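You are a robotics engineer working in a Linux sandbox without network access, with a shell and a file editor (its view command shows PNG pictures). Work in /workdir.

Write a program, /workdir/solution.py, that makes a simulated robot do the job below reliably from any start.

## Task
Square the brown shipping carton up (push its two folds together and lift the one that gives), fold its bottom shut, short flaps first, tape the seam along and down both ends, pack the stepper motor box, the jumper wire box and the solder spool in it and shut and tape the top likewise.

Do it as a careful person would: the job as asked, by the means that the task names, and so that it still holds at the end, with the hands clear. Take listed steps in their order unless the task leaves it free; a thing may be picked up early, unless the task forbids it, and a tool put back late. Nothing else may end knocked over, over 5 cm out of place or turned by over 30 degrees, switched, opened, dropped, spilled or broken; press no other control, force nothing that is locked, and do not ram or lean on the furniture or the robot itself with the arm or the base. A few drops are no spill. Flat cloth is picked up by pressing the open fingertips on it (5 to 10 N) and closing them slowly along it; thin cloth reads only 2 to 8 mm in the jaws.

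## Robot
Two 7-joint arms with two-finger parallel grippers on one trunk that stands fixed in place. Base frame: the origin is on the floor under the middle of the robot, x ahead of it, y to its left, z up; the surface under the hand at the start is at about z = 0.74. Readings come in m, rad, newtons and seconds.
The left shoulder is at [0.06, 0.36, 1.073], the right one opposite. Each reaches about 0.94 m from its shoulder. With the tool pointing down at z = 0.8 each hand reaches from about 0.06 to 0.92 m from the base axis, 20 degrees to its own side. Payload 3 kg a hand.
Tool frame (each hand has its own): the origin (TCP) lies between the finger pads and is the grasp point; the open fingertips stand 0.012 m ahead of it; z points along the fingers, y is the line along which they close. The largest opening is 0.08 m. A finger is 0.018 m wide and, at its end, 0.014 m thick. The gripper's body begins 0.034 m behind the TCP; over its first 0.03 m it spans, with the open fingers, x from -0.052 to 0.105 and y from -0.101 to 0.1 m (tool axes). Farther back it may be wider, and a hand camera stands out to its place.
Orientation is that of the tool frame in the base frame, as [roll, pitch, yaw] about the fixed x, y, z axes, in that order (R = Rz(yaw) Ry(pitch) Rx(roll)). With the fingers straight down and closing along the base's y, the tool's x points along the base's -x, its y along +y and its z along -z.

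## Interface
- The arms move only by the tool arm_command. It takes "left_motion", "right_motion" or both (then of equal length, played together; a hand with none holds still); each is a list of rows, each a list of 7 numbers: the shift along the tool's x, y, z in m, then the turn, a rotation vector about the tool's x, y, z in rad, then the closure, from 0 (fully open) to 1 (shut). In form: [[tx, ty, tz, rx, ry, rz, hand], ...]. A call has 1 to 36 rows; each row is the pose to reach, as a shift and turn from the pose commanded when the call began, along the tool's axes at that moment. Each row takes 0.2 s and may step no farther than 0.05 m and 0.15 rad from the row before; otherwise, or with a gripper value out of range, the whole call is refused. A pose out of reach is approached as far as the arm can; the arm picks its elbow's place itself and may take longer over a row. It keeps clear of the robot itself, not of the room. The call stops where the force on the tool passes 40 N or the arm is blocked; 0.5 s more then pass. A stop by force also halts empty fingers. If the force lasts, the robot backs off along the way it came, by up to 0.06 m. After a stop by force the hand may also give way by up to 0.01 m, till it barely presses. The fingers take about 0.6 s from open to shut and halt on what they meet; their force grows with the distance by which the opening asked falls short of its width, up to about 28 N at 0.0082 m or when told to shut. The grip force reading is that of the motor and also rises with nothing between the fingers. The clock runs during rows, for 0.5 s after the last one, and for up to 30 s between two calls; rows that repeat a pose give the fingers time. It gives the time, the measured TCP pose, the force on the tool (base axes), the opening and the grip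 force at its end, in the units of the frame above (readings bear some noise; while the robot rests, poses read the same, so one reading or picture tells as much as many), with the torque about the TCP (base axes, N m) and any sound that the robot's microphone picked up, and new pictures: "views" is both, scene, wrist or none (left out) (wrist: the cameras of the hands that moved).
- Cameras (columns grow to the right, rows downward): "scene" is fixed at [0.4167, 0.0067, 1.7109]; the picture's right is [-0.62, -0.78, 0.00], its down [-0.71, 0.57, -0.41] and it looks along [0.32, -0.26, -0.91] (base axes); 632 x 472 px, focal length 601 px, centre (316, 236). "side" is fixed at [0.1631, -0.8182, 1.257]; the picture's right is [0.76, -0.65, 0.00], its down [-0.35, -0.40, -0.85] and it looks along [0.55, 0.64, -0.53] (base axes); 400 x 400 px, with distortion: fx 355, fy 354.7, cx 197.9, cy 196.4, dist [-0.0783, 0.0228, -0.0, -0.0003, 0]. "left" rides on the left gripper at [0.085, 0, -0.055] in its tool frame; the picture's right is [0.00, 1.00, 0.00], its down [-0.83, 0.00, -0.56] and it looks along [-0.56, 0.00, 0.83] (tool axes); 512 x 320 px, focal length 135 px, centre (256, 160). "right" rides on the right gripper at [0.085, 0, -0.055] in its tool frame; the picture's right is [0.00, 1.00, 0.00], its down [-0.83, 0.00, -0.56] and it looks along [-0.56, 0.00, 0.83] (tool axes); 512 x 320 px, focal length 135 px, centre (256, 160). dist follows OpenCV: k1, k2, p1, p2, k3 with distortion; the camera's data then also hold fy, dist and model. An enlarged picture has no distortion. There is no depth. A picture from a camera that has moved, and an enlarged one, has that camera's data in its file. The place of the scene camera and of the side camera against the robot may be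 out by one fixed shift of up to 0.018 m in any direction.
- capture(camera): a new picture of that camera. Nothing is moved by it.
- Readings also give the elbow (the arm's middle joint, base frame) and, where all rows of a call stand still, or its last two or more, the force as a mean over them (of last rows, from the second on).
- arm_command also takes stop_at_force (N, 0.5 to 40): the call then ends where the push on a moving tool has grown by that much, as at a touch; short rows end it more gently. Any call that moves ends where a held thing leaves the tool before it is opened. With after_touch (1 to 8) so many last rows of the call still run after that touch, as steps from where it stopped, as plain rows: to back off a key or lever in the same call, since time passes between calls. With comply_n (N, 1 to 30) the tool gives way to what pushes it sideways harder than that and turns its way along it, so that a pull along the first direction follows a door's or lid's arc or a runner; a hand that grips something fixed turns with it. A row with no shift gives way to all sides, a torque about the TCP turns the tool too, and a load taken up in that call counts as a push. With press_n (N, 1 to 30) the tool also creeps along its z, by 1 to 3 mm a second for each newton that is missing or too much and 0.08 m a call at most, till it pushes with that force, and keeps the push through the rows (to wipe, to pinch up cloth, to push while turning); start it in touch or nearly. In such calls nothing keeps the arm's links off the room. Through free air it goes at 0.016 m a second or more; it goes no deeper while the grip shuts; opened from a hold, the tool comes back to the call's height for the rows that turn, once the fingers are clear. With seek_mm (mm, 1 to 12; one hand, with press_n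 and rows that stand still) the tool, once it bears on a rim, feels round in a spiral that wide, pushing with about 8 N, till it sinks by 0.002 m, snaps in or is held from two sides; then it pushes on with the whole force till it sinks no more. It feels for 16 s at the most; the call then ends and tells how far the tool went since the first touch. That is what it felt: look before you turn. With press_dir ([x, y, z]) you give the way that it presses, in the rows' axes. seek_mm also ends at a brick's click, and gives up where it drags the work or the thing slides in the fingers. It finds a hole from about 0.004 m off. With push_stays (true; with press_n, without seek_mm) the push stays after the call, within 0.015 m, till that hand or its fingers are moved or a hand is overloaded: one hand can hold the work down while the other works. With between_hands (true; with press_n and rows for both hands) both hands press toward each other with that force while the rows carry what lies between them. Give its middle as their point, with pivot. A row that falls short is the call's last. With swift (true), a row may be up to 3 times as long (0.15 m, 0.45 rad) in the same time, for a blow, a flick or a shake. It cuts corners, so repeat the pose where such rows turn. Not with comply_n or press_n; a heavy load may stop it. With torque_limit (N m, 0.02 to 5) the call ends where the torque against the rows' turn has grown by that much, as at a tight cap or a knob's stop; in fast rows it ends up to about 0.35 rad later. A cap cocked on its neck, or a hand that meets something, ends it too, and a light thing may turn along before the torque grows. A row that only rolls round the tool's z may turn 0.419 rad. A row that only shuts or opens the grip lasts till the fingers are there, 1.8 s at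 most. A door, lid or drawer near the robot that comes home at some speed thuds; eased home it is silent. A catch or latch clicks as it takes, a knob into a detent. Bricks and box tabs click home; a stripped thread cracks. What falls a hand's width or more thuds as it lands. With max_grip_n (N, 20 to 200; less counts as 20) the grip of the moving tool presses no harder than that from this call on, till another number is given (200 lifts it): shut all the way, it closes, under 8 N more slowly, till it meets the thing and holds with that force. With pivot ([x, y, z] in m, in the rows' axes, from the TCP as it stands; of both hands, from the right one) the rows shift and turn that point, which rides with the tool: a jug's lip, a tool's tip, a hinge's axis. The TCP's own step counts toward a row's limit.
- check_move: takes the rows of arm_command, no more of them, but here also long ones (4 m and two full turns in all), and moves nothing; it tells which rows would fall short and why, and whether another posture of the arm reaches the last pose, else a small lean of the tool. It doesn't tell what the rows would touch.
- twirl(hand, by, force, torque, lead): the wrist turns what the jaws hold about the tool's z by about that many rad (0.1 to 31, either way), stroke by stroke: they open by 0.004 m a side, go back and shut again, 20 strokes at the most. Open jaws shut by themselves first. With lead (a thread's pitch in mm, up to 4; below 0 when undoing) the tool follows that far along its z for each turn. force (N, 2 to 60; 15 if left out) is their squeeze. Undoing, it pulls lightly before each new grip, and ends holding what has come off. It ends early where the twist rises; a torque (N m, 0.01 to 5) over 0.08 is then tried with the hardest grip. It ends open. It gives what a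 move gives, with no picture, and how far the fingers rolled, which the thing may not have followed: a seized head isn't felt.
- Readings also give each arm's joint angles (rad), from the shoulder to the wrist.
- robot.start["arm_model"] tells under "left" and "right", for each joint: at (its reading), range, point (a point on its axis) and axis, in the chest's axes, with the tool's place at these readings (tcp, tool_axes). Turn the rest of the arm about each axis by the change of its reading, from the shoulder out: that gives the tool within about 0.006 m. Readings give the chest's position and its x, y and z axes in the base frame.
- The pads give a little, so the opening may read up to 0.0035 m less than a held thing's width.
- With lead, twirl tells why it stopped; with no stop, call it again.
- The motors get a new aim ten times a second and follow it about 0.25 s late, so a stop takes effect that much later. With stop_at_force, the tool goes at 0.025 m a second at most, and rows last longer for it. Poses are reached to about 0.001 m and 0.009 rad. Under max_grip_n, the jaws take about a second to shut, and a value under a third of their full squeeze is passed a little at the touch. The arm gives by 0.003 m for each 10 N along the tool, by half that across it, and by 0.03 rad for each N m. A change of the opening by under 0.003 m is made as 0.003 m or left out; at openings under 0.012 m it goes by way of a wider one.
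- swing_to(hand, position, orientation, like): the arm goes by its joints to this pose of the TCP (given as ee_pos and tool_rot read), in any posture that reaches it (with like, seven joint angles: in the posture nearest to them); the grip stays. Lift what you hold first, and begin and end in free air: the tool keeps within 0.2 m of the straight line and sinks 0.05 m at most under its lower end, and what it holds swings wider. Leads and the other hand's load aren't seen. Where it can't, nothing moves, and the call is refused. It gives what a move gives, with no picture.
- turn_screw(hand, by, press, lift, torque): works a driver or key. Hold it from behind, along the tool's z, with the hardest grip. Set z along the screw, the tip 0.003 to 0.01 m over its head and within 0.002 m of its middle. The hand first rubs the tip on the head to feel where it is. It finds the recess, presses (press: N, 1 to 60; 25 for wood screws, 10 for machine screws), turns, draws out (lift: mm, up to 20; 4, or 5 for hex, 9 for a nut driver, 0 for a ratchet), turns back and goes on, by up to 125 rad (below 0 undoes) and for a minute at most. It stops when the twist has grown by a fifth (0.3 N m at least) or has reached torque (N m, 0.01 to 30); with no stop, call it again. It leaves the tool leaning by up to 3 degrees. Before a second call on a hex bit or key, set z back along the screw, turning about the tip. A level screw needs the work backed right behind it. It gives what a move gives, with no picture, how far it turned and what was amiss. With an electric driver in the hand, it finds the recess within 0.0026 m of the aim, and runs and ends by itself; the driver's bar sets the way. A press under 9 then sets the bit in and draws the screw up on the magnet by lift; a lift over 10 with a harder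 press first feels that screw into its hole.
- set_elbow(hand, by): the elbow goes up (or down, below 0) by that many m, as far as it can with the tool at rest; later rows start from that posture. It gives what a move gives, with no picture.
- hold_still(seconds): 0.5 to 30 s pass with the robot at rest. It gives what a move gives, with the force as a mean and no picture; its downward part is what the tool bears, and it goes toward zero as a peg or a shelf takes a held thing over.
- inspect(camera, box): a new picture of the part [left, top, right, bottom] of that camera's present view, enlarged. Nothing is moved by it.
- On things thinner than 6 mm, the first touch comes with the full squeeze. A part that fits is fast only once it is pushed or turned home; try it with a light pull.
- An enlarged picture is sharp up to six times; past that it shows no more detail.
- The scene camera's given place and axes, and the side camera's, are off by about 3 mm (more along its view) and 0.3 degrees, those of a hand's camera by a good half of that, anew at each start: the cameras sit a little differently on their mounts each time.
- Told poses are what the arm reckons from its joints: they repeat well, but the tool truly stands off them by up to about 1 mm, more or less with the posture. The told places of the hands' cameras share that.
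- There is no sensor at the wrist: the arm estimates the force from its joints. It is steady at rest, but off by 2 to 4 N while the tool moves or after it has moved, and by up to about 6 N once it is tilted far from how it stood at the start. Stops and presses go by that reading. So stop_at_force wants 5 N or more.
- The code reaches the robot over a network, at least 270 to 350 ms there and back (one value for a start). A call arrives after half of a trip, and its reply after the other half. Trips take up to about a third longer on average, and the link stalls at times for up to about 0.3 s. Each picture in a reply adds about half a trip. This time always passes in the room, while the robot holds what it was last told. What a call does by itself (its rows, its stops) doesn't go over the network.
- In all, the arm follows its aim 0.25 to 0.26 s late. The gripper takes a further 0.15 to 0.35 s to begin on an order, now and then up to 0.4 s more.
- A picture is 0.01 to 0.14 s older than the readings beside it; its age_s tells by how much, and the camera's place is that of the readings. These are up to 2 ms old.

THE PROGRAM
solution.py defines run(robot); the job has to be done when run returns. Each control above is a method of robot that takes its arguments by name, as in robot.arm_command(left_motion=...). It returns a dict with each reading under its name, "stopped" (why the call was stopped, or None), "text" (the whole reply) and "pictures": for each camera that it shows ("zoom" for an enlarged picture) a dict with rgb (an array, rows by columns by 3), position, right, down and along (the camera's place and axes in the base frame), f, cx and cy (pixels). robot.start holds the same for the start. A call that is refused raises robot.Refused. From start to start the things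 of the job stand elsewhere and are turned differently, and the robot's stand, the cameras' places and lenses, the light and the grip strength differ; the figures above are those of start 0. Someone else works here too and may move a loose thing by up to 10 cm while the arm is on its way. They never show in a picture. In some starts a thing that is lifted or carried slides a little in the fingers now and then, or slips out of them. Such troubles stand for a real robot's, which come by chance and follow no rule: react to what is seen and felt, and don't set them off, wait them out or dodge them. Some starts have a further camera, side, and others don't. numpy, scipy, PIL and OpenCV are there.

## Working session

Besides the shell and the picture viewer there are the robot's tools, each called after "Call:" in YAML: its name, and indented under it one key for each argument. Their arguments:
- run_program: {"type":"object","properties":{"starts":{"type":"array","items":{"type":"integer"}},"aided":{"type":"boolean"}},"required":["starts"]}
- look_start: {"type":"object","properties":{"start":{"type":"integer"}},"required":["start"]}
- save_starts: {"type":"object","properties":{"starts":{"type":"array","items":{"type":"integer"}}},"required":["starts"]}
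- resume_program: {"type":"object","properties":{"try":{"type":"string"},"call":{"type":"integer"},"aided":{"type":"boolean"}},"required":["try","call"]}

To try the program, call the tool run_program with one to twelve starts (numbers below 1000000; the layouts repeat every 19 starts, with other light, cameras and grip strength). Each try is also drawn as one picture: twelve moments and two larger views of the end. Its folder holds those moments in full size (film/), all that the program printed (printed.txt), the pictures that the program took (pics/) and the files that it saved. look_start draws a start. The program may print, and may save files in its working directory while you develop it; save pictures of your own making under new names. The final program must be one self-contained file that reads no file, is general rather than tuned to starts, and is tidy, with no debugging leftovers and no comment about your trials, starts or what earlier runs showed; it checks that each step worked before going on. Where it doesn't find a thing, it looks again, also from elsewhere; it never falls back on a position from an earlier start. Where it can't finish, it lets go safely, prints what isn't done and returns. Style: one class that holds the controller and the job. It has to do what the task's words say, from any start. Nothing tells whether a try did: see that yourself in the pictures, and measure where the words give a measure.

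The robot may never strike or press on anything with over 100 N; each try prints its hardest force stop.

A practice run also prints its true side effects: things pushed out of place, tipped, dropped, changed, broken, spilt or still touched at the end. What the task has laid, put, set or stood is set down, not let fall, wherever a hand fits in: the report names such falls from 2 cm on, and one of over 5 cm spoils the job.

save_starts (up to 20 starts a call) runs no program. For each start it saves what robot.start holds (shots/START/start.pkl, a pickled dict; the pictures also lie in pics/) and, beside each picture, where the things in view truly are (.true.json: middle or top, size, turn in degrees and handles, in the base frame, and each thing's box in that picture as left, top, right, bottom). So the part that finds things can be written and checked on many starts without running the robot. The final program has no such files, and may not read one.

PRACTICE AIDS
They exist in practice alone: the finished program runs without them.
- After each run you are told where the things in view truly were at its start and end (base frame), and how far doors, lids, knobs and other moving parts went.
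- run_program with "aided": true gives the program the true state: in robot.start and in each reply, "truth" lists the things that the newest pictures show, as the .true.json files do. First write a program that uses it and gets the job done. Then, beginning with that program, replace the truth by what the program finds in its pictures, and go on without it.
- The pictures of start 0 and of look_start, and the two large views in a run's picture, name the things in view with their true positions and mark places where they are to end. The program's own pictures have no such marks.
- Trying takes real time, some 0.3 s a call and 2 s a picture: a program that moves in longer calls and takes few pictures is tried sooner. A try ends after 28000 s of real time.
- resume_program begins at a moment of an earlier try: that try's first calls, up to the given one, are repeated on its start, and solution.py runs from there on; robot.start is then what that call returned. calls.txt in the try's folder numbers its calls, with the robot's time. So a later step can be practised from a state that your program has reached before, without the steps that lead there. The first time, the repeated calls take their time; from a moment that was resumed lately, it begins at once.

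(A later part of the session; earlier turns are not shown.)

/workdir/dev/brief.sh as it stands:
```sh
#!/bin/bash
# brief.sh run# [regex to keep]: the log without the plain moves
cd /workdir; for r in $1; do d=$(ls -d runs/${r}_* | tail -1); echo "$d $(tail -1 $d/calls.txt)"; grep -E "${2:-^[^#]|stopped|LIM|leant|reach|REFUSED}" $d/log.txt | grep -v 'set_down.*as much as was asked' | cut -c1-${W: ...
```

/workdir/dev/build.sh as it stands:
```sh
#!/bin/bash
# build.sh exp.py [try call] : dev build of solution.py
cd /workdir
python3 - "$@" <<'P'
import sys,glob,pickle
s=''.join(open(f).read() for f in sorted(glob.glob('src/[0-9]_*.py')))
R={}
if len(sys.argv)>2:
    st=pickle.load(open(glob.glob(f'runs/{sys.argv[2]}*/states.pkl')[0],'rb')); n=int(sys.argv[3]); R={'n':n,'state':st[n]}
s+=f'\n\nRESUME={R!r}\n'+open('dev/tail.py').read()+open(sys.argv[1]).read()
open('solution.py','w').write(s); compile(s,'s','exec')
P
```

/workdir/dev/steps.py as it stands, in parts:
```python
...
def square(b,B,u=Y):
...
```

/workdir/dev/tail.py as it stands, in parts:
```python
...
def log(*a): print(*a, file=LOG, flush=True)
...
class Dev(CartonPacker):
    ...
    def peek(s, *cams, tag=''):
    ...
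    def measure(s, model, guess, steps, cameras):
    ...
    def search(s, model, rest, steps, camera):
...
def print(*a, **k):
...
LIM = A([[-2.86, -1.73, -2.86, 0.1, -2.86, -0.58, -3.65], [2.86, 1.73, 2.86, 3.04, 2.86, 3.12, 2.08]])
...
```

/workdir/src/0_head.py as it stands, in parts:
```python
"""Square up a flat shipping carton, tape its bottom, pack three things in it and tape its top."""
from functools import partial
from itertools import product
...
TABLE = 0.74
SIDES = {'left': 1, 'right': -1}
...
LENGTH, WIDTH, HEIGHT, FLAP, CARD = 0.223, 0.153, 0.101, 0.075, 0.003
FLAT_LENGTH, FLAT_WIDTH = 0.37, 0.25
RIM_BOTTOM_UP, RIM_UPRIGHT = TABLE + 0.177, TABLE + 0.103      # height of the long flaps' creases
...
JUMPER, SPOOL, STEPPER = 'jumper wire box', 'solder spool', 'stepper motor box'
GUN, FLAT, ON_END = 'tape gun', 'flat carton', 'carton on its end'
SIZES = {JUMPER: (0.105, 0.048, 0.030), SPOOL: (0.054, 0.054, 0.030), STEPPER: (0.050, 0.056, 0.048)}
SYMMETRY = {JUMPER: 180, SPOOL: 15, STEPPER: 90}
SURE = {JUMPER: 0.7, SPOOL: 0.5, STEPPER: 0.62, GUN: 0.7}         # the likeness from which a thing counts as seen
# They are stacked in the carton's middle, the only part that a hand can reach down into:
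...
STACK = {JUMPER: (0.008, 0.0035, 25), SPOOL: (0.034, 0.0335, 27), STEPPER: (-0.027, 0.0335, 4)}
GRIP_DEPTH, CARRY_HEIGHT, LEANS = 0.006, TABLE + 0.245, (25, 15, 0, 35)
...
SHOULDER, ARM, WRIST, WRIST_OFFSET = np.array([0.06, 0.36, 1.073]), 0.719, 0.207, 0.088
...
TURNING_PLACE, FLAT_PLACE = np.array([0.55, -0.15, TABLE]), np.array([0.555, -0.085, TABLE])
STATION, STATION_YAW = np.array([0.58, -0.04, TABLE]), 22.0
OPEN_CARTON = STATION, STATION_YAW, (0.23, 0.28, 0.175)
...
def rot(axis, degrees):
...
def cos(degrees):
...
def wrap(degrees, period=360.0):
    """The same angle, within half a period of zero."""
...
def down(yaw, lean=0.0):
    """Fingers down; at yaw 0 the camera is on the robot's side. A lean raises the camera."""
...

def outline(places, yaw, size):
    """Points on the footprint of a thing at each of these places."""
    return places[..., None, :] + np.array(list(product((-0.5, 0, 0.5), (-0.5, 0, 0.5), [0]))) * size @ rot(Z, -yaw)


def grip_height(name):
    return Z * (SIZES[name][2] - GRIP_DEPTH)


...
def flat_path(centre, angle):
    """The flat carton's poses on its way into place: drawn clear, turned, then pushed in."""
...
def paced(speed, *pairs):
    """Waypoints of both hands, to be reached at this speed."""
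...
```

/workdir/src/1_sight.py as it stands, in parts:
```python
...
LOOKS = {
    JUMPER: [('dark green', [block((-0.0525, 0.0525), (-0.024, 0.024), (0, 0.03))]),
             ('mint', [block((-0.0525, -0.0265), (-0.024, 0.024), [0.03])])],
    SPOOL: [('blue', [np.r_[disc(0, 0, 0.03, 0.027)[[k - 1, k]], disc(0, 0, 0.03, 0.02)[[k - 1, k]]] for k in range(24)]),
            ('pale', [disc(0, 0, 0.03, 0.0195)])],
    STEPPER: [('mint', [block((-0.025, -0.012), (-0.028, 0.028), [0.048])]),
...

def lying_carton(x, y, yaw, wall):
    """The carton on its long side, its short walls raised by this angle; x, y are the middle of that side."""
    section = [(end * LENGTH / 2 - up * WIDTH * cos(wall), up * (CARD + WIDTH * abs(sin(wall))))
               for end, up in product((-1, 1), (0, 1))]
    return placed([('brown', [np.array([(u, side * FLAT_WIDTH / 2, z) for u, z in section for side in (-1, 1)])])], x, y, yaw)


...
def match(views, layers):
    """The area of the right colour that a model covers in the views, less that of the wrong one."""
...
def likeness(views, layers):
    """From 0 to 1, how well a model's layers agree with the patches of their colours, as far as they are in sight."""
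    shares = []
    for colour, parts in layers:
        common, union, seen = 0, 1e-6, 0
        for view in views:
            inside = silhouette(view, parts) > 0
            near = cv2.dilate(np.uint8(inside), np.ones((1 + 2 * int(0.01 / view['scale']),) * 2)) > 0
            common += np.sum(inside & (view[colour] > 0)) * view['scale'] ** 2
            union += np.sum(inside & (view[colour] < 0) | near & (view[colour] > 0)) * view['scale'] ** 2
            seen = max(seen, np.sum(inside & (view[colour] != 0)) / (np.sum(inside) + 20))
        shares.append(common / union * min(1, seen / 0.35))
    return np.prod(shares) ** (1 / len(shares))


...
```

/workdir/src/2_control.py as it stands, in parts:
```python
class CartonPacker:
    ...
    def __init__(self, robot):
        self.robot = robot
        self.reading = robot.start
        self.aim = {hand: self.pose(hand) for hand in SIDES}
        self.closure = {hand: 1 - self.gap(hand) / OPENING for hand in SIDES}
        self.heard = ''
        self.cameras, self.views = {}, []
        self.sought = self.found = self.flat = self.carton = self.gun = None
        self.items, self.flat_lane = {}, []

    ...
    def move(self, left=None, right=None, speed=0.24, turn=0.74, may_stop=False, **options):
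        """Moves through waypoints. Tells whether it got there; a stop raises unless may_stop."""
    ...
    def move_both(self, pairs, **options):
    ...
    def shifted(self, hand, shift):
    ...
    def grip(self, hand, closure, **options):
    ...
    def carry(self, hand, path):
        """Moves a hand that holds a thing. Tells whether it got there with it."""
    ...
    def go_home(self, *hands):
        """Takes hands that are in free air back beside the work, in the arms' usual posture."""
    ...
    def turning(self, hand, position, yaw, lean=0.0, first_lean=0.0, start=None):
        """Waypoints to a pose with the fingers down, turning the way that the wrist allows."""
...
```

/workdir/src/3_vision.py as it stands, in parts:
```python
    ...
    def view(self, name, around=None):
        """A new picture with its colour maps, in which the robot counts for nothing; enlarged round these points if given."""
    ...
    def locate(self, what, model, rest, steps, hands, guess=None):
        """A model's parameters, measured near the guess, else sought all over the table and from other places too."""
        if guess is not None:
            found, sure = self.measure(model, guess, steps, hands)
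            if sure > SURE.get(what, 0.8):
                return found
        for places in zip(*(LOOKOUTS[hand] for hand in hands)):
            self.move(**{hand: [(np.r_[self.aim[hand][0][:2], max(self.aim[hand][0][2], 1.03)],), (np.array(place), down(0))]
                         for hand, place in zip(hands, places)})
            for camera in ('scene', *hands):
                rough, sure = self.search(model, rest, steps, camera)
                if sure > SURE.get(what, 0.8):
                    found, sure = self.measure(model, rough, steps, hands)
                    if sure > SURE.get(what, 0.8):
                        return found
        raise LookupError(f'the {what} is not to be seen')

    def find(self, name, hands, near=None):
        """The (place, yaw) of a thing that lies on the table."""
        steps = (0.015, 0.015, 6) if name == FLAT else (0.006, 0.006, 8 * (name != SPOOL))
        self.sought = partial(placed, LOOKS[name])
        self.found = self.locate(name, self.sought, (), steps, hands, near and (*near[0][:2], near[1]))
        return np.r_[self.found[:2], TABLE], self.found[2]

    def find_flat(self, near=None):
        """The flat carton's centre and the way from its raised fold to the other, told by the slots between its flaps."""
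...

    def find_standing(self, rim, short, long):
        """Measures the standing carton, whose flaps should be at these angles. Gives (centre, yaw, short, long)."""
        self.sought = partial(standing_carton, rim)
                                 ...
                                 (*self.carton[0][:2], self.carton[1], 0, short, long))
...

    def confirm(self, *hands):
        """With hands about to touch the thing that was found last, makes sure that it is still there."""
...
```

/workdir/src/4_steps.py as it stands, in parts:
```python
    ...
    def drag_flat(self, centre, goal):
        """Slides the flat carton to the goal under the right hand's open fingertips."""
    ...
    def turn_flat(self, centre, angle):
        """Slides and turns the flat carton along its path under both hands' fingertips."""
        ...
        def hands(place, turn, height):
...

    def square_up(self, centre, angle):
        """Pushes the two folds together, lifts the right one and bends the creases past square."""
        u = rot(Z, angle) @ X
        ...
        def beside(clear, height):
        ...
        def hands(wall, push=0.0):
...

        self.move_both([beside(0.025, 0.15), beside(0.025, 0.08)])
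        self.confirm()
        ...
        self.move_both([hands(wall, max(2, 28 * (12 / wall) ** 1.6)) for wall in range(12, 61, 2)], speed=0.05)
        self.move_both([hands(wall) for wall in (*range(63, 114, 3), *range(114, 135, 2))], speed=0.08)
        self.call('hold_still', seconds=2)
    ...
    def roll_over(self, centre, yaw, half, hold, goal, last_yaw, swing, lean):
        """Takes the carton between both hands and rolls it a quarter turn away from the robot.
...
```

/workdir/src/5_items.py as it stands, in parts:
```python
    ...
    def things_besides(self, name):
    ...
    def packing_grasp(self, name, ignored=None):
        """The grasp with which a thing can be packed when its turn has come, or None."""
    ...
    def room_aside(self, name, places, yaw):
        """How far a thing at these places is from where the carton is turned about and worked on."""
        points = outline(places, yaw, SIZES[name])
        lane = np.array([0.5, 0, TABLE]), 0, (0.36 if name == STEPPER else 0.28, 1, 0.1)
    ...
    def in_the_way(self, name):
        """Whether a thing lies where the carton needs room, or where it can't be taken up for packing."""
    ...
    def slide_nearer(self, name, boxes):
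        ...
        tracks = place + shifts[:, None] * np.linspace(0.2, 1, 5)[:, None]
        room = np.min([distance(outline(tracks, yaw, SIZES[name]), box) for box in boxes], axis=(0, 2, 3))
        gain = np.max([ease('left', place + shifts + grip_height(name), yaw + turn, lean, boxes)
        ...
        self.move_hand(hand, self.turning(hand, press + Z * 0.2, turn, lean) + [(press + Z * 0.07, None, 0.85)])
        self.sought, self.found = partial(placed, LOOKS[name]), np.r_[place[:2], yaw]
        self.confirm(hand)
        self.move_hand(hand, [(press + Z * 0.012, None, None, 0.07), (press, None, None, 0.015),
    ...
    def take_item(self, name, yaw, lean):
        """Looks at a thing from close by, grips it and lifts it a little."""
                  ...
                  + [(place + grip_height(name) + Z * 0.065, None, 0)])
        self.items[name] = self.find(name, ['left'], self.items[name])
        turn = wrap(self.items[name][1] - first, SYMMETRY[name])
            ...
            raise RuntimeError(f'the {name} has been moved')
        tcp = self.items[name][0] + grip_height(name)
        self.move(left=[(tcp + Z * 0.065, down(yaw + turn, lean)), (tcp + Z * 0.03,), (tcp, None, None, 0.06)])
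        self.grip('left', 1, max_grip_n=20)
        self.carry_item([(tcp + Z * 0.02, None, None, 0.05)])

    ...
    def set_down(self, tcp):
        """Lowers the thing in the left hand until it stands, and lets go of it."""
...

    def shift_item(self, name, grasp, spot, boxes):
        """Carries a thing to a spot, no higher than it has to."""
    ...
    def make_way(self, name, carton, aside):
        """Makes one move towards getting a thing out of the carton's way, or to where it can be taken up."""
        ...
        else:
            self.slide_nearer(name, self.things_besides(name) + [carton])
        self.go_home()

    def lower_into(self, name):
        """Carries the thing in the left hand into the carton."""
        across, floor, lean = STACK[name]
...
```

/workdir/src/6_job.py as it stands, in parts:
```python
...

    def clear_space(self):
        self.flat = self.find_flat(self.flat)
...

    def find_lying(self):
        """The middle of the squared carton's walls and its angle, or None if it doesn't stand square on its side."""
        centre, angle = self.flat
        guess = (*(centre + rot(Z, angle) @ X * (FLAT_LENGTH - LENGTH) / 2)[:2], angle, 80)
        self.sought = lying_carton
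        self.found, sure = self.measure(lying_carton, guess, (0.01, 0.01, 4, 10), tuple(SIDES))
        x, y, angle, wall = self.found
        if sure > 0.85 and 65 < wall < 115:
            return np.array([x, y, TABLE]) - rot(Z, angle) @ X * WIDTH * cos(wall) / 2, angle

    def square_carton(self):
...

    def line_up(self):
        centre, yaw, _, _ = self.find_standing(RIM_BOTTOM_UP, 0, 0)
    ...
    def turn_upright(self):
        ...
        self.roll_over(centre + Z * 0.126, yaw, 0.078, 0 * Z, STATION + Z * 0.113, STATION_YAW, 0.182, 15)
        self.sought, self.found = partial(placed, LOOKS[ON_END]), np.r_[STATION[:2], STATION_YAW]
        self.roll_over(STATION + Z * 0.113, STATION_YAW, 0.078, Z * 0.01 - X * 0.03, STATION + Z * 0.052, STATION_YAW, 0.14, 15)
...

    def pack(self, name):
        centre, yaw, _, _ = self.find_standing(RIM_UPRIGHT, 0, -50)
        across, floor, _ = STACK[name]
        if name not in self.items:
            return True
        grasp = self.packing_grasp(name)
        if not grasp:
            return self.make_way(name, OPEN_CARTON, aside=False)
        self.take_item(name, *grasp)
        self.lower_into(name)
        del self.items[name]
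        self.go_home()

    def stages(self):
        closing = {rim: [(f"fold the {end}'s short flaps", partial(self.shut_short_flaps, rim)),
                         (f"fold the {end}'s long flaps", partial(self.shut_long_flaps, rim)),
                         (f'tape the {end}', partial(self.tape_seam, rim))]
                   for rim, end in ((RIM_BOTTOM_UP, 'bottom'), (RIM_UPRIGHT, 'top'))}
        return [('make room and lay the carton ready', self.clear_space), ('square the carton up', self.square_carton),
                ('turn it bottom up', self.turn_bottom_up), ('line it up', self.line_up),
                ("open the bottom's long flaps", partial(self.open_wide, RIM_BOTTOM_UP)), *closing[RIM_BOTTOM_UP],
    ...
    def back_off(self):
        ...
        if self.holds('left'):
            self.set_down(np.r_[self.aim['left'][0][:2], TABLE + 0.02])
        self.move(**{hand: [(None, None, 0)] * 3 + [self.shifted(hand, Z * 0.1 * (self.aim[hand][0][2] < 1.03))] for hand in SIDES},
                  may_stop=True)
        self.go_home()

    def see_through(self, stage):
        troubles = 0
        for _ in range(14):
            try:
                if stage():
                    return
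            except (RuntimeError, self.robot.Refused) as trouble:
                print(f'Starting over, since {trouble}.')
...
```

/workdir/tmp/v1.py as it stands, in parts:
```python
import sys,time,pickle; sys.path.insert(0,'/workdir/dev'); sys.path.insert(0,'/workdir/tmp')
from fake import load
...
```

```bash
cd /workdir; dev/brief.sh 046
```

```text
runs/046_start0 224 360.1 s inspect
== 0 make room and lay the carton ready @6 t4
   s8 scene q98 (0.570,-0.372,25) flat car err(-6,-5,0.4)
   m10 loca lr q96 (0.578,-0.372,26) d8 flat car err(2,-4,1.2)
   s12 scene q97 (0.716,0.115,240) jumper w err(-3,4,0.3)
   m13 loca l q95 (0.719,0.110,240) d5 jumper w err(-0,-1,0.1)
   s15 scene q72 (0.742,-0.011,40) solder s err(-5,2,0.0)
   m16 loca l q76 (0.746,-0.014,40) d4 solder s err(-1,-1,0.0)
   s18 scene q92 (0.590,-0.103,13) stepper  err(-6,1,-0.7)
   m19 loca l q76 (0.594,-0.105,13) d5 stepper  err(-2,-1,-0.5)
   m21 loca l q95 (0.719,0.112,240) d2 jumper w err(-0,1,0.3)
   m32 loca lr q97 (0.578,-0.371,26) d1 flat car err(2,-4,0.7)
   m33 loca l q97 (0.778,0.200,-180) d2 jumper w err(-1,-0,0.0)
   m34 loca l q77 (0.745,-0.013,40) d1 solder s err(-2,-0,0.0)
   m35 loca l q78 (0.594,-0.104,13) d1 stepper  err(-2,-0,-0.8)
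   m37 loca l q75 (0.745,-0.011,40) d3 solder s err(-2,2,0.0)
!! Starting over, since the thing is no longer in the fingers.
#41 t64 carry |l e[0,0,0] F[0,1,0] stopped in row 13 (left hand): the held thing left the tool; the commanded pose is now the measured one
   m49 loca lr q97 (0.578,-0.370,26) d1 flat car err(2,-3,1.0)
   m50 loca l q98 (0.778,0.200,-180) d1 jumper w err(-1,-0,0.1)
   m51 loca l q0 (0.794,-0.003,40) d49 solder s err(72,-84,0.0)
   s53 scene q70 (0.718,0.083,20) solder s err(-4,2,0.0)
   m54 loca l q77 (0.722,0.080,20) d5 solder s err(-0,-1,0.0)
   m55 loca l q78 (0.595,-0.105,13) d1 stepper  err(-1,-1,-0.7)
   m57 loca l q78 (0.721,0.082,20) d2 solder s err(-1,1,0.0)
   m68 loca lr q96 (0.578,-0.372,26) d1 flat car err(2,-4,1.0)
   m69 loca l q96 (0.778,0.200,-180) d0 jumper w err(-1,-0,0.1)
   m70 loca l q59 (0.679,0.210,-225) d1 solder s err(-1,-0,0.0)
   m71 loca l q78 (0.594,-0.105,14) d0 stepper  err(-2,-1,-0.1)
   m73 loca l q72 (0.680,0.210,-225) d1 solder s err(-0,0,0.0)
   m84 loca lr q97 (0.578,-0.372,26) d0 flat car err(2,-4,1.0)
   m85 loca l q94 (0.778,0.200,-180) d1 jumper w err(-1,0,0.1)
   m86 loca l q59 (0.679,0.210,-195) d1 solder s err(-1,-0,0.0)
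   m87 loca l q78 (0.594,-0.104,14) d0 stepper  err(-2,-0,-0.2)
   m89 loca l q93 (0.596,-0.103,13) d2 stepper  err(0,1,-0.7)
   m100 loca lr q97 (0.579,-0.371,26) d0 flat car err(3,-4,1.0)
   m101 loca l q96 (0.779,0.200,-180) d1 jumper w err(-0,-0,0.2)
   m102 loca l q59 (0.680,0.210,-195) d1 solder s err(0,-0,0.0)
   m103 loca l q77 (0.740,0.070,-135) d0 stepper  err(-1,1,0.1)
   m105 loca lr q96 (0.579,-0.371,26) d0 flat car err(3,-4,1.4)
   m108 conf lr q97 (0.577,-0.372,26) d2 flat car err(1,-5,1.4)
   m114 loca lr q96 (0.549,-0.160,24) d11 flat car err(0,-2,0.5)
   m115 loca l q97 (0.779,0.200,-180) d0 jumper w err(-0,0,-0.1)
   m116 loca l q59 (0.680,0.210,-195) d0 solder s err(0,0,0.0)
   m117 loca l q77 (0.739,0.070,-135) d1 stepper  err(-2,1,-0.1)
   m119 loca lr q96 (0.549,-0.160,24) d0 flat car err(1,-2,0.7)
   m122 conf lr q96 (0.549,-0.159,24) d2 flat car err(0,-0,0.7)
   m130 loca lr q96 (0.553,-0.088,89) d4 flat car err(2,-2,-0.1)
   m131 loca l q96 (0.778,0.200,-180) d0 jumper w err(-1,-0,-0.0)
   m132 loca l q60 (0.680,0.210,-195) d0 solder s err(-0,-0,0.0)
   m133 loca l q78 (0.739,0.070,-135) d0 stepper  err(-2,1,0.3)
   m135 loca lr q96 (0.553,-0.088,89) d0 flat car err(1,-2,-0.2)
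== 1 square the carton up @135 t202
   m137 find lr q96 (0.555,-0.008,89,3) d7 lying_ca err(3,78,-0.4) T bw:178
   m139 loca lr q96 (0.553,-0.089,89) d0 flat car err(2,-3,-0.2)
   m140 loca l q97 (0.778,0.200,-180) d0 jumper w err(-1,-0,-0.0)
   m141 loca l q59 (0.680,0.210,-195) d0 solder s err(-0,-0,0.0)
   m142 loca l q79 (0.739,0.070,-135) d0 stepper  err(-2,1,0.3)
   m144 loca lr q96 (0.553,-0.089,89) d0 flat car err(1,-3,0.0)
   m147 conf lr q92 (0.552,-0.085,89) d4 flat car err(1,1,0.0)
   m160 find lr q96 (0.557,0.004,88,82) d19 lying_ca err(4,10,-0.6) T bw:100
== 2 turn it bottom up @160 t249
   m162 find lr q96 (0.557,0.003,89,82) d19 lying_ca err(4,9,-0.5) T bw:100
   m165 conf lr q98 (0.551,0.007,89,82) d7 lying_ca err(-2,13,-0.5) T bw:100
   m176 find lr q91 (0.628,-0.042,88,90) d79 lying_ca err(49,-3,-2.1) T bw:91
   m179 conf lr q96 (0.530,-0.037,88,90) d99 lying_ca err(-49,3,-2.1) T bw:91
!! Starting over, since the thing has been moved.
   m185 find lr q91 (0.629,-0.042,88,91) d80 lying_ca err(50,-3,-1.9) T bw:91
   m188 conf lr q96 (0.528,-0.037,88,91) d101 lying_ca err(-51,3,-1.9) T bw:91
!! Starting over, since the thing has been moved.
   m194 find lr q91 (0.629,-0.042,88,91) d79 lying_ca err(50,-3,-2.1) T bw:91
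   m197 conf lr q96 (0.529,-0.036,88,91) d99 lying_ca err(-50,3,-2.1) T bw:91
!! Starting over, since the thing has been moved.
   m203 find lr q91 (0.628,-0.042,88,91) d79 lying_ca err(49,-2,-1.9) T bw:91
   m206 conf lr q96 (0.529,-0.036,88,91) d100 lying_ca err(-50,3,-1.9) T bw:91
!! Starting over, since the thing has been moved.
   m212 find lr q91 (0.629,-0.043,89,90) d80 lying_ca err(50,-3,-1.5) T bw:91
   m215 conf lr q96 (0.529,-0.037,89,90) d100 lying_ca err(-50,3,-1.5) T bw:91
!! Starting over, since the thing has been moved.
   m221 find lr q91 (0.628,-0.044,88,92) d79 lying_ca err(49,-4,-2.1) T bw:91
   m224 conf lr q96 (0.529,-0.036,88,92) d99 lying_ca err(-50,3,-2.1) T bw:91
!! Starting over, since the thing has been moved.
Traceback (most recent call last):
  File "solution.py", line 1207, in run
    try: main(b)
         ~~~~^^^
  File "solution.py", line 1210, in main
    def main(b): b.job()
                 ~~~~~^^
  File "solution.py", line 1197, in job
    s.stage_no = i; s.save(); log(f'== {i} {st[i][0]} @{s.n} t{s.reading["time_s"]:.0f}'); s.see_through(st[i][1])
                                                                                           ~~~~~~~~~~~~~^^^^^^^^^^
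  File "solution.py", line 1086, in see_through
    raise RuntimeError('it failed again and again')
RuntimeError: it failed again and again
```

```bash
cd /workdir; d=runs/046_start0; python3 - <<'P'
import cv2,numpy as np
d='/workdir/runs/046_start0/'
r=lambda n:cv2.imread(d+f'm{n:03d}.jpg')
cv2.imwrite('/workdir/tmp/g.png',np.vstack([np.hstack([r(102),r(103)]),r(160),r(179)]))
P
```

```text
(no output)
```

View /workdir/tmp/g.png

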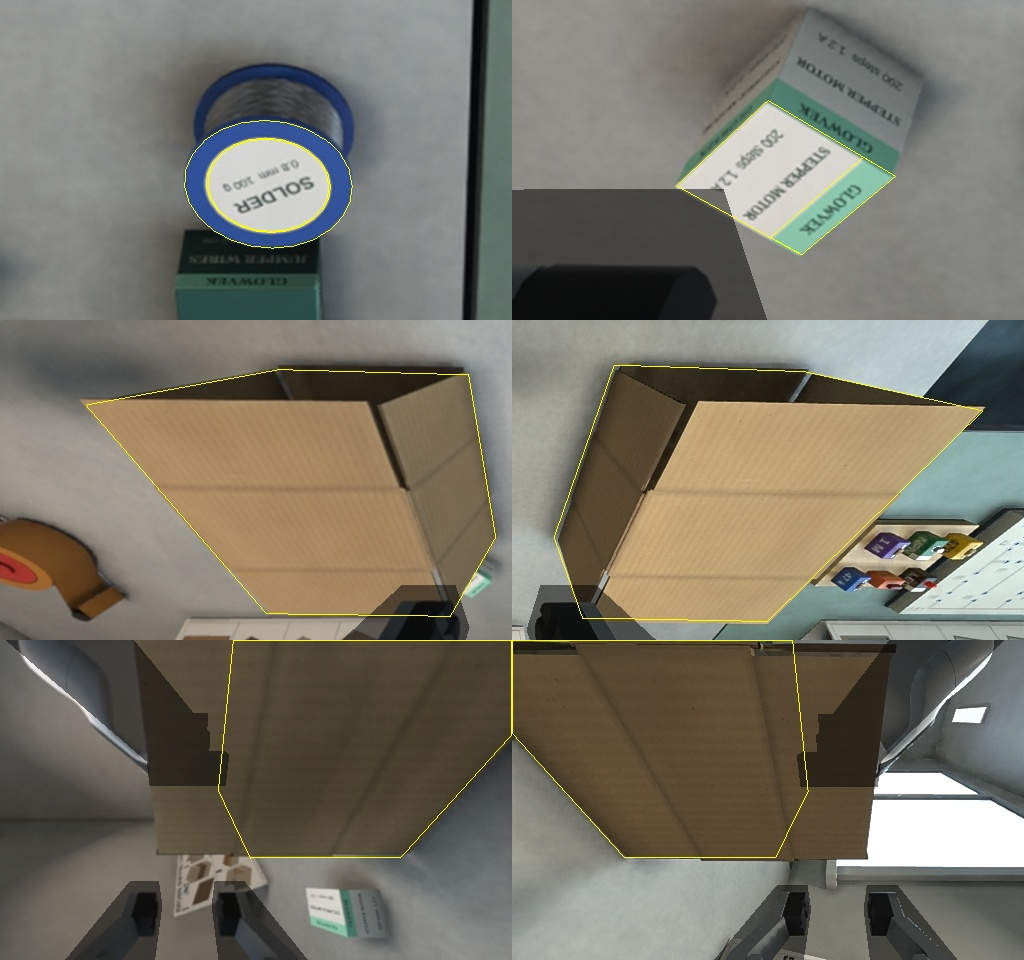

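```bash
cd /workdir; cat > dev/ed.py <<'P'
class F:
    def __init__(s,n):
        import glob; s.p=glob.glob(f'/workdir/src/{n}*.py')[0]; s.t=open(s.p).read()
    def rep(s,a,b,n=1):
        assert s.t.count(a)==n,(s.p,a,s.t.count(a)); s.t=s.t.replace(a,b); s.w(); return s
    def cut(s,a,b,new):
        i=s.t.index(a); j=s.t.index(b,i) if b else len(s.t); s.t=s.t[:i]+new+s.t[j:]; s.w(); return s
    def w(s): open(s.p,'w').write(s.t)
P
python3 - <<'P'
import sys; sys.path.insert(0,'/workdir/dev')
from ed import F
h=F('0')
h.rep("from functools","from contextlib import suppress\nfrom functools").rep("SPOOL: 0.5,","SPOOL: 0.45,")
h.cut("def outline","def grip_height",'''def outline(name, places, yaw):
    """Points on the footprint of a thing at each of these places."""
    points = np.array(list(product((-0.5, 0, 0.5), (-0.5, 0, 0.5), [0]))) * SIZES[name]
    return places[..., None, :] + (points if name == SPOOL else points @ rot(Z, -yaw))


''')
s=F('1')
s.rep("""            near = cv2.dilate(np.uint8(inside), np.ones((1 + 2 * int(0.01 / view['scale']),) * 2)) > 0
""","""            near = cv2.distanceTransform(np.uint8(~inside), cv2.DIST_L2, 3) < 0.2 * np.sqrt(inside.sum())
""")
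v=F('3')
v.rep("""            self.move(**{hand: [(np.r_[self.aim[hand][0][:2], max(self.aim[hand][0][2], 1.03)],), (np.array(place), down(0))]
                         for hand, place in zip(hands, places)})
""","""            self.go_home(*hands)
            self.move(**{hand: (np.array(place),) for hand, place in zip(hands, places)})
""")
v.rep("""        steps = (0.015, 0.015, 6) if name == FLAT else (0.006, 0.006, 8 * (name != SPOOL))
        self.sought = partial(placed, LOOKS[name])
        self.found = self.locate(name, self.sought, (), steps, hands, near and (*near[0][:2], near[1]))
""","""        self.sought = partial(placed, LOOKS[name])
        self.found = self.locate(name, self.sought, (), first_steps(name), hands, near and (*near[0][:2], near[1]))
""")
v.rep("""    def find_standing""","""    def find_lying(self):
        \"\"\"Measures the carton on its side. Gives the middle of that side, its angle and that of the short walls.\"\"\"
        self.sought = lying_carton
        self.found = self.locate('carton', lying_carton, (80,), (0.01, 0.01, 4, 10), tuple(SIDES), self.lying)
        x, y, angle, wall = self.lying = self.found
        if abs(wrap(angle - 90)) > 90:
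            angle, wall = angle + 180, 180 - wall
        return np.array([x, y, TABLE]), 90 + wrap(angle - 90), wall

    def find_standing""")
s.rep("def lying_carton","""def first_steps(name):
    return (0.015, 0.015, 6) if name == FLAT else (0.006, 0.006, 8 * (name != SPOOL))


def lying_carton""")
c=F('2')
c.rep("self.sought = self.found = self.flat = self.carton = self.gun = None","self.sought = self.found = self.flat = self.lying = self.carton = self.gun = self.taken = None")
i=F('5')
i.rep("outline(places, yaw, SIZES[name])","outline(name, places, yaw)",2).rep("outline(tracks, yaw, SIZES[name])","outline(name, tracks, yaw)")
i.cut("        self.items[name] = self.find(name, ['left']","        tcp = self.items[name][0] + grip","""        (x, y, seen), sure = self.measure(partial(placed, LOOKS[name]), (*place[:2], first), first_steps(name), ['left'])
        turn = wrap(seen - first, SYMMETRY[name])
        if sure < SURE[name] or np.hypot(x - place[0], y - place[1]) > 0.012 or abs(turn) > 10:
            raise RuntimeError(f'the {name} has been moved')
        self.items[name] = np.array([x, y, TABLE]), seen
""")
i.rep("""        self.grip('left', 1, max_grip_n=20)
""","""        self.taken = tcp, yaw + turn, lean
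        self.grip('left', 1, max_grip_n=20)
""")
i.rep("    def shift_item",'''    def put_item_back(self):
        tcp, yaw, lean = self.taken
        above = np.r_[self.aim['left'][0][:2], CARRY_HEIGHT]
        if self.carry('left', [(above,)] + self.turning('left', np.r_[tcp[:2], CARRY_HEIGHT], yaw, lean, lean, above)
                      + [(tcp + Z * 0.02, None, None, 0.1)]):
            self.set_down(tcp)

    def shift_item''')
t=F('4')
t.rep('''    def square_up(self, centre, angle):
        """Pushes the two folds together, lifts the right one and bends the creases past square."""''','''    def square_up(self, centre, angle, risen=0):
        """Pushes the two folds together, lifts the right one and bends the creases past square.

        centre is that of the carton when flat, risen the angle by which its short walls stand already.
        """''')
t.cut("        self.move_both([beside(0.025, 0.15)","        self.move_both([hands(wall) for wall in (*range(63",'''        if risen:
            for clear, height in ((0.04, 0.15), (0.03, 0)):
                self.move_both([[(tcp + side * u * clear + Z * height, axes, 0.3)
                                 for side, (tcp, axes) in zip(SIDES.values(), hands(risen))]])
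        else:
            self.move_both([beside(0.025, 0.15), beside(0.025, 0.08)])
            self.confirm()
            self.move_both([beside(0.025, 0.04)] + paced(0.05, beside(0.025, 0.015), beside(0.007, 0.015)))
            self.move_both([hands(2, 28)], speed=0.02)
            self.move_both([hands(wall, 28) for wall in range(3, 12)], speed=0.04)
        self.move_both([hands(wall, max(2, 28 * (12 / wall) ** 1.6)) for wall in range(min(max(12, risen), 60), 61, 2)], speed=0.05)
''')
j=F('6')
j.cut("    def clear_space","    def line_up",'''    def lay_ready(self):
        """Moves the things out of the way, and then the flat carton into place."""
        centre, angle = self.flat = self.find_flat(self.flat)
        path = flat_path(centre, angle)
        self.flat_lane = [(*pose, (FLAT_LENGTH, FLAT_WIDTH, 0.013)) for pose in path + flat_path(*path[-1])]
        self.items = {name: self.find(name, ['left'], self.items.get(name)) for name in STACK}
        self.go_home()
        self.expect(FLAT, centre, angle)
        waiting = [name for name in STACK if self.in_the_way(name)]
        if waiting:
            self.make_way(waiting[0], self.flat_lane[0], aside=True)
        elif abs(angle - 90) < 6 and np.linalg.norm(centre - FLAT_PLACE) < 0.012:
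            return True
        elif np.linalg.norm((centre - SHOULDER)[:2]) > 0.77:
            self.drag_flat(centre, TURNING_PLACE)
            self.flat = TURNING_PLACE, angle
        else:
            self.turn_flat(centre, angle)
            self.flat = path[-1]

    def square_carton(self):
        offset = X * (FLAT_LENGTH - LENGTH) / 2
        if self.lying is not None:
            middle, angle, wall = self.find_lying()
            if wall > 68:
                return True
            if wall > 12:
                return self.square_up(middle - rot(Z, angle) @ offset, angle, int(wall))
        if self.lay_ready():
            centre, angle = self.flat
            self.lying = (*(centre + rot(Z, angle) @ (offset + X * 0.015))[:2], angle, 80)
            self.square_up(centre, angle)

    def turn_bottom_up(self):
        if self.carton:
            with suppress(LookupError):
                return bool(self.find_standing(RIM_BOTTOM_UP, 0, 0))
        middle, angle, wall = self.find_lying()
        self.carton = None
        middle = middle - rot(Z, angle) @ X * WIDTH * cos(wall) / 2 + Z * 0.0785
        self.roll_over(middle, angle - 90, 0.113, Z * 0.042, STATION + Z * 0.126, 0, 0.165, 0)
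        self.carton = STATION, 90

''')
j.t=j.t.replace("        self.go_home()\n\n    def","\n    def").replace("""self.shifted(hand, Z * 0.1 * (self.aim[hand][0][2] < 1.03))] for hand in SIDES},
                  may_stop=True)
""","""self.shifted(hand, Z * 0.1 * (self.aim[hand][0][2] < 1.03))] for hand in SIDES},
                  may_stop=True)
        self.go_home()
""")
j.rep("""                if stage():
                    return
""","""                self.go_home()
                if stage():
                    return
""")
j.rep("self.set_down(np.r_[self.aim['left'][0][:2], TABLE + 0.02])","self.put_item_back()")
j.rep("self.sought, self.found = partial(placed, LOOKS[ON_END]), np.r_[STATION[:2], STATION_YAW]","self.expect(ON_END, STATION, STATION_YAW)")
j.rep("[('make room and lay the carton ready', self.clear_space), ('square the carton up', self.square_carton),\n                ('turn","[('square the carton up', self.square_carton),\n                ('turn")
j.rep("for _ in range(14):","for _ in range(20):")
j.cut("    def pack(self","    def stages",'''    def pack(self, name):
        self.find_standing(RIM_UPRIGHT, 0, -50)
        if name not in self.items:
            self.peek('scene')
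            return True
        self.items = {other: self.find(other, ['left'], self.items[other]) for other in self.items}
        self.go_home()
        grasp = self.packing_grasp(name)
        if not grasp:
            return self.make_way(name, OPEN_CARTON, aside=False)
        self.take_item(name, *grasp)
        self.lower_into(name)
        self.peek('left')
        del self.items[name]

''')
i.rep("        self.sought, self.found = partial(placed, LOOKS[name]), np.r_[place[:2], yaw]\n","        self.expect(name, place, yaw)\n")
i.rep("""self.things_besides(name) + [carton])
        self.go_home()
""","""self.things_besides(name) + [carton])
""")
v.rep("    def confirm(","""    def expect(self, name, place, yaw):
        self.sought, self.found = partial(placed, LOOKS[name]), np.r_[place[:2], yaw]

    def confirm(""")
P
cat > dev/brief.py <<'P'
"""brief.py runs... [-a]: stage lines, troubles and odd measurements"""
import sys,glob,re
al='-a' in sys.argv
for r in [a for a in sys.argv[1:] if a[0]!='-']:
    d=sorted(glob.glob(f'/workdir/runs/{r}_*'))[-1]; print('#####',d.split('/')[-1]); o=[]; tb=False
    L=open(d+'/log.txt').read().split('\n')
    for l in L:
        if l.startswith('=='): o.append('\n'+re.sub(r'== (\d+) .* @',r'[\1]@',l)); continue
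        if l.startswith('#'):
            if re.search('stopped|LIM|leant|reach|REFUSED',l) and not re.search('set_down.*as much as',l): o.append('\n  '+l[:170])
            continue
        m=re.match(r'   ([ms])(\d+) (.*?)q(\d+) ',l)
        if m:
            e=re.search(r'err~?\((.*?),(.*?),(.*?)\)',l); q=int(m[4]); dd=re.search(r' d(\d+)',l); cart=re.search('standing|lying',l)
            odd=q<(50 if 'solder' in l else 70 if re.search('stepper|jumper|tape g',l) else 86) or (m[1]=='m' and e and 'lying' not in l and (max(abs(float(e[1])),abs(float(e[2])))>(4.5 if 'conf' not in l else 6) or abs(float(e[3]))>2.5)) or 'tilt' in l
            if odd or al and cart: o.append('\n'+l[:130])
            continue
        if l.startswith('   PEEK') and not al or re.match(r'\s+(~|\^|File)|Traceback',l) or l.startswith('    '): continue
        if l: o.append('\n'+l[:170])
    print(''.join(o).replace('\n[',' [').strip())
P
dev/build.sh dev/j.py
```

```text
(no output)
```

Call:
run_program:
  starts: [1,3,7]
  aided: true

```text
start 1: the program ran to its end; ended at 126 s after 87 calls; force stops 0; side effects: none; picture: runs/047_start1/film.png
truly, at the start (base frame, m): stepper motor box middle [0.751, -0.094, 0.764], turned 139.0 degrees; brown shipping carton inside top [0.529, -0.103, 0.818], turned 160.0 degrees; jumper wire box middle [0.696, 0.024, 0.755], turned 73.0 degrees; solder spool middle [0.505, 0.133, 0.755], turned -120.0 degrees; brown shipping carton left top flap middle [0.518, -0.237, 0.748], turned to 0.0 degrees (shut 90.0, open 0.0); brown shipping carton front top flap middle [0.484, -0.229, 0.742], turned to 0.0 degrees (shut 90.0, open 0.0); brown shipping carton left wall middle [0.547, -0.157, 0.748], turned to 2.0 degrees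 (shut 90.0, open 0.0); brown shipping carton back top flap middle [0.343, -0.178, 0.751], turned to 0.0 degrees (shut 90.0, open 0.0); brown shipping carton back bottom flap middle [0.402, -0.011, 0.751], turned to 0.0 degrees (shut 90.0, open 0.0); brown shipping carton front bottom flap middle [0.543, -0.061, 0.742], turned to 0.0 degrees (shut 90.0, open 0.0); brown shipping carton right top flap middle [0.311, -0.163, 0.744], turned to -0.0 degrees (shut 90.0, open 0.0); brown shipping carton left bottom flap middle [0.575, -0.077, 0.748], turned to 0.0 degrees (shut 90.0, open 0.0); brown shipping carton back wall middle [0.372, -0.095, 0.751], turned to 178.0 degrees (shut 90.0, open 0.0); red tape gun middle [0.636, -0.584, 0.769], turned 12.0 degrees; purple resistor block middle [0.612, 0.468, 0.765], turned -90.0 degrees; brown shipping carton right bottom flap middle [0.368, -0.003, 0.744], turned to -0.0 degrees (shut 90.0, open 0.0)
truly, at the end (base frame, m): stepper motor box middle [0.751, -0.094, 0.764], turned 139.0 degrees; brown shipping carton inside top [0.529, -0.103, 0.818], turned 160.0 degrees; jumper wire box middle [0.779, 0.2, 0.755], turned 90.0 degrees; solder spool middle [0.505, 0.133, 0.755], turned -120.0 degrees; brown shipping carton back bottom flap middle [0.402, -0.011, 0.751], turned to 0.0 degrees (shut 90.0, open 0.0); brown shipping carton right bottom flap middle [0.368, -0.003, 0.744], turned to -0.0 degrees (shut 90.0, open 0.0); brown shipping carton front bottom flap middle [0.543, -0.061, 0.742], turned to 0.0 degrees (shut 90.0, open 0.0); brown shipping carton left bottom flap middle [0.575, -0.077, 0.748], turned to 0.0 degrees (shut 90.0, open 0.0); brown shipping carton back wall middle [0.372, -0.095, 0.751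], turned to 178.0 degrees (shut 90.0, open 0.0); brown shipping carton right wall middle [0.339, -0.083, 0.744], turned to 2.0 degrees (shut 90.0, open 0.0); brown shipping carton left wall middle [0.547, -0.157, 0.748], turned to 2.0 degrees (shut 90.0, open 0.0); brown shipping carton left top flap middle [0.518, -0.237, 0.748], turned to 0.0 degrees (shut 90.0, open 0.0); brown shipping carton front top flap middle [0.484, -0.229, 0.742], turned to 0.0 degrees (shut 90.0, open 0.0); purple resistor block middle [0.612, 0.468, 0.765], turned -90.0 degrees; brown shipping carton back top flap middle [0.343, -0.178, 0.751], turned to 0.0 degrees (shut 90.0, open 0.0); brown shipping carton right top flap middle [0.311, -0.163, 0.744], turned to -0.0 degrees (shut 90.0, open 0.0)
truly, parts that move: brown shipping carton left top flap turns from 90 (shut) to 0 (open) degrees: 0 at the start, 0 to 0 on the way, 0 at the end; brown shipping carton front top flap turns from 90 (shut) to 0 (open) degrees: 0 at the start, 0 to 0 on the way, 0 at the end; brown shipping carton left wall turns from 90 (shut) to 0 (open) degrees: 2 at the start, 2 to 2 on the way, 2 at the end; brown shipping carton back top flap turns from 90 (shut) to 0 (open) degrees: 0 at the start, 0 to 0 on the way, 0 at the end; brown shipping carton back bottom flap turns from 90 (shut) to 0 (open) degrees: 0 at the start, 0 to 0 on the way, 0 at the end; brown shipping carton front bottom flap turns from 90 (shut) to 0 (open) degrees: 0 at the start, 0 to 0 on the way, 0 at the end; brown shipping carton right top flap turns from 90 (shut) to 0 (open) degrees: -0 at the start, -0 to -0 on the way, -0 at the end; brown shipping carton left bottom flap turns from 90 (shut) to 0 (open) degrees: 0 at the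 start, 0 to 0 on the way, 0 at the end

start 3: the program ran to its end; ended at 158 s after 113 calls; force stops 0; side effects: none; picture: runs/047_start3/film.png
truly, at the start (base frame, m): brown shipping carton middle [0.566, -0.166, 0.742], turned -85.0 degrees; stepper motor box middle [0.548, 0.082, 0.764], turned -117.0 degrees; brown shipping carton inside top [0.521, -0.17, 0.818], turned -85.0 degrees; jumper wire box middle [0.809, 0.116, 0.755], turned 179.0 degrees; solder spool middle [0.716, -0.063, 0.755], turned 126.0 degrees; brown shipping carton back bottom flap middle [0.489, -0.323, 0.751], turned to 0.0 degrees (shut 90.0, open 0.0); brown shipping carton right bottom flap middle [0.496, -0.358, 0.744], turned to -0.0 degrees (shut 90.0, open 0.0); brown shipping carton back wall middle [0.578, -0.316, 0.751], turned to 178.0 degrees (shut 90.0, open 0.0); brown shipping carton right wall middle [0.581, -0.351, 0.744], turned to 2.0 degrees (shut 90.0, open 0.0); purple resistor block middle [0.612, 0.368, 0.765], turned -90.0 degrees; brown shipping carton right top flap middle [0.665, -0.344, 0.744], turned to -0.0 degrees (shut 90.0, open 0.0); brown shipping carton back top flap middle [0.666, -0.309, 0.751], turned to 0.0 degrees (shut 90.0, open 0.0); blue resistor block middle [0.682, 0.368, 0.765], turned -90.0 degrees; transistor block middle [0.612, 0.42, 0.766], turned -90.0 degrees; brown shipping carton front bottom flap middle [0.477, -0.174, 0.742], turned to 0.0 degrees (shut 90.0, open 0.0); capacitor block middle [0.682, 0.42, 0.766], turned -90.0 degrees
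truly, at the end (base frame, m): brown shipping carton middle [0.566, -0.166, 0.742], turned -85.0 degrees; stepper motor box middle [0.548, 0.082, 0.764], turned -117.0 degrees; brown shipping carton inside top [0.521, -0.17, 0.818], turned -85.0 degrees; jumper wire box middle [0.779, 0.201, 0.755], turned 90.0 degrees; solder spool middle [0.681, 0.211, 0.755], turned -99.0 degrees; brown shipping carton left wall middle [0.563, -0.131, 0.748], turned to 2.0 degrees (shut 90.0, open 0.0); brown shipping carton left top flap middle [0.648, -0.125, 0.748], turned to 0.0 degrees (shut 90.0, open 0.0); brown shipping carton left bottom flap middle [0.478, -0.138, 0.748], turned to 0.0 degrees (shut 90.0, open 0.0); brown shipping carton front top flap middle [0.654, -0.159, 0.742], turned to 0.0 degrees (shut 90.0, open 0.0); brown shipping carton front bottom flap middle [0.477, -0.174, 0.742], turned to 0.0 degrees (shut 90.0, open 0.0); purple resistor block middle [0.612, 0.368, 0.765], turned -90.0 degrees; blue resistor block middle [0.682, 0.368, 0.765], turned -90.0 degrees; brown shipping carton back bottom flap middle [0.489, -0.323, 0.751], turned to 0.0 degrees (shut 90.0, open 0.0); brown shipping carton right bottom flap middle [0.496, -0.358, 0.744], turned to -0.0 degrees (shut 90.0, open 0.0); transistor block middle [0.612, 0.42, 0.766], turned -90.0 degrees; brown shipping carton back wall middle [0.578, -0.316, 0.751], turned to 178.0 degrees (shut 90.0, open 0.0)
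truly, parts that move: brown shipping carton back bottom flap turns from 90 (shut) to 0 (open) degrees: 0 at the start, 0 to 0 on the way, 0 at the end; brown shipping carton right bottom flap turns from 90 (shut) to 0 (open) degrees: -0 at the start, -0 to -0 on the way, -0 at the end; brown shipping carton back wall turns from 90 (shut) to 0 (open) degrees: 178 at the start, 178 to 178 on the way, 178 at the end; brown shipping carton right wall turns from 90 (shut) to 0 (open) degrees: 2 at the start, 2 to 2 on the way, 2 at the end; brown shipping carton right top flap turns from 90 (shut) to 0 (open) degrees: -0 at the start, -0 to -0 on the way, -0 at the end; brown shipping carton back top flap turns from 90 (shut) to 0 (open) degrees: 0 at the start, 0 to 0 on the way, 0 at the end; brown shipping carton front bottom flap turns from 90 (shut) to 0 (open) degrees: 0 at the start, 0 to 0 on the way, 0 at the end; brown shipping carton left bottom flap turns from 90 (shut) to 0 (open) degrees: 0 at the start, 0 to 0 on the way, 0 at the end

start 7: the program ran to its end; ended at 305 s after 179 calls; force stops 6, the hardest at 55 N; side effects: spares carton front bottom is still touched; picture: runs/047_start7/film.png
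truly, at the start (base frame, m): stepper motor box middle [0.702, 0.068, 0.764], turned -51.0 degrees; brown shipping carton inside top [0.697, -0.068, 0.818], turned -153.0 degrees; jumper wire box middle [0.709, 0.192, 0.755], turned 134.0 degrees; solder spool middle [0.86, 0.143, 0.755], turned 130.0 degrees; brown shipping carton back wall middle [0.583, -0.176, 0.751], turned to 178.0 degrees (shut 90.0, open 0.0); brown shipping carton back top flap middle [0.623, -0.255, 0.751], turned to 0.0 degrees (shut 90.0, open 0.0); brown shipping carton back bottom flap middle [0.543, -0.096, 0.751], turned to 0.0 degrees (shut 90.0, open 0.0); brown shipping carton right bottom flap middle [0.514, -0.116, 0.744], turned to -0.0 degrees (shut 90.0, open 0.0); brown shipping carton front top flap middle [0.757, -0.187, 0.742], turned to 0.0 degrees (shut 90.0, open 0.0); brown shipping carton left wall middle [0.748, -0.092, 0.748], turned to 2.0 degrees (shut 90.0, open 0.0); brown shipping carton front bottom flap middle [0.677, -0.029, 0.742], turned to 0.0 degrees (shut 90.0, open 0.0); brown shipping carton left top flap middle [0.787, -0.168, 0.748], turned to 0.0 degrees (shut 90.0, open 0.0); brown shipping carton left bottom flap middle [0.71, -0.016, 0.748], turned to 0.0 degrees (shut 90.0, open 0.0); purple resistor block middle [0.662, 0.518, 0.765], turned -90.0 degrees; blue resistor block middle [0.732, 0.518, 0.765], turned -90.0 degrees; red tape gun middle [0.739, -0.514, 0.769], turned 13.0 degrees
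truly, at the end (base frame, m): brown shipping carton middle [0.539, 0.221, 0.866], turned -168.0 degrees; stepper motor box middle [0.775, 0.098, 0.764], turned -15.0 degrees; brown shipping carton inside top [0.555, 0.149, 0.916], turned -168.0 degrees; jumper wire box middle [0.716, 0.201, 0.755], turned 129.0 degrees; solder spool middle [0.86, 0.143, 0.755], turned 130.0 degrees; brown shipping carton front bottom flap middle [0.535, 0.239, 0.952], turned to -18.6 degrees (shut 90.0, open 0.0); brown shipping carton back bottom flap middle [0.558, 0.049, 0.958], turned to -42.5 degrees (shut 90.0, open 0.0); brown shipping carton back wall middle [0.554, 0.068, 0.878], turned to 97.1 degrees (shut 90.0, open 0.0); brown shipping carton left bottom flap middle [0.654, 0.175, 0.957], turned to 0.3 degrees (shut 90.0, open 0.0); brown shipping carton right bottom flap middle [0.435, 0.127, 0.957], turned to -0.3 degrees (shut 90.0, open 0.0); brown shipping carton left wall middle [0.655, 0.168, 0.872], turned to 82.9 degrees (shut 90.0, open 0.0); brown shipping carton right wall middle [0.437, 0.121, 0.872], turned to 82.9 degrees (shut 90.0, open 0.0); brown shipping carton back top flap middle [0.556, 0.058, 0.789], turned to -6.4 degrees (shut 90.0, open 0.0); brown shipping carton front top flap middle [0.54, 0.215, 0.778], turned to -0.4 degrees (shut 90.0, open 0.0); brown shipping carton left top flap middle [0.656, 0.162, 0.787], turned to 0.8 degrees (shut 90.0, open 0.0); brown shipping carton right top flap middle [0.438, 0.115, 0.787], turned to -0.1 degrees (shut 90.0, open 0.0)
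truly, parts that move: brown shipping carton back wall turns from 90 (shut) to 0 (open) degrees: 178 at the start, 48.8 to 178 on the way, 97.1 at the end; brown shipping carton back top flap turns from 90 (shut) to 0 (open) degrees: 0 at the start, -7.1 to 0.5 on the way, -6.4 at the end; brown shipping carton back bottom flap turns from 90 (shut) to 0 (open) degrees: 0 at the start, -81.4 to 0.2 on the way, -42.5 at the end; brown shipping carton right bottom flap turns from 90 (shut) to 0 (open) degrees: -0 at the start, -0.3 to 0.1 on the way, -0.3 at the end; brown shipping carton front top flap turns from 90 (shut) to 0 (open) degrees: 0 at the start, -1.7 to 1.7 on the way, -0.4 at the end; brown shipping carton left wall turns from 90 (shut) to 0 (open) degrees: 2 at the start, 2 to 131.2 on the way, 82.9 at the end; brown shipping carton front bottom flap turns from 90 (shut) to 0 (open) degrees: 0 at the start, -24.6 to 0.2 on the way, -18.6 at the end; brown shipping carton left top flap turns from 90 (shut) to 0 (open) degrees: 0 at the start, 0 to 0.8 on the way, 0.8 at the end
```

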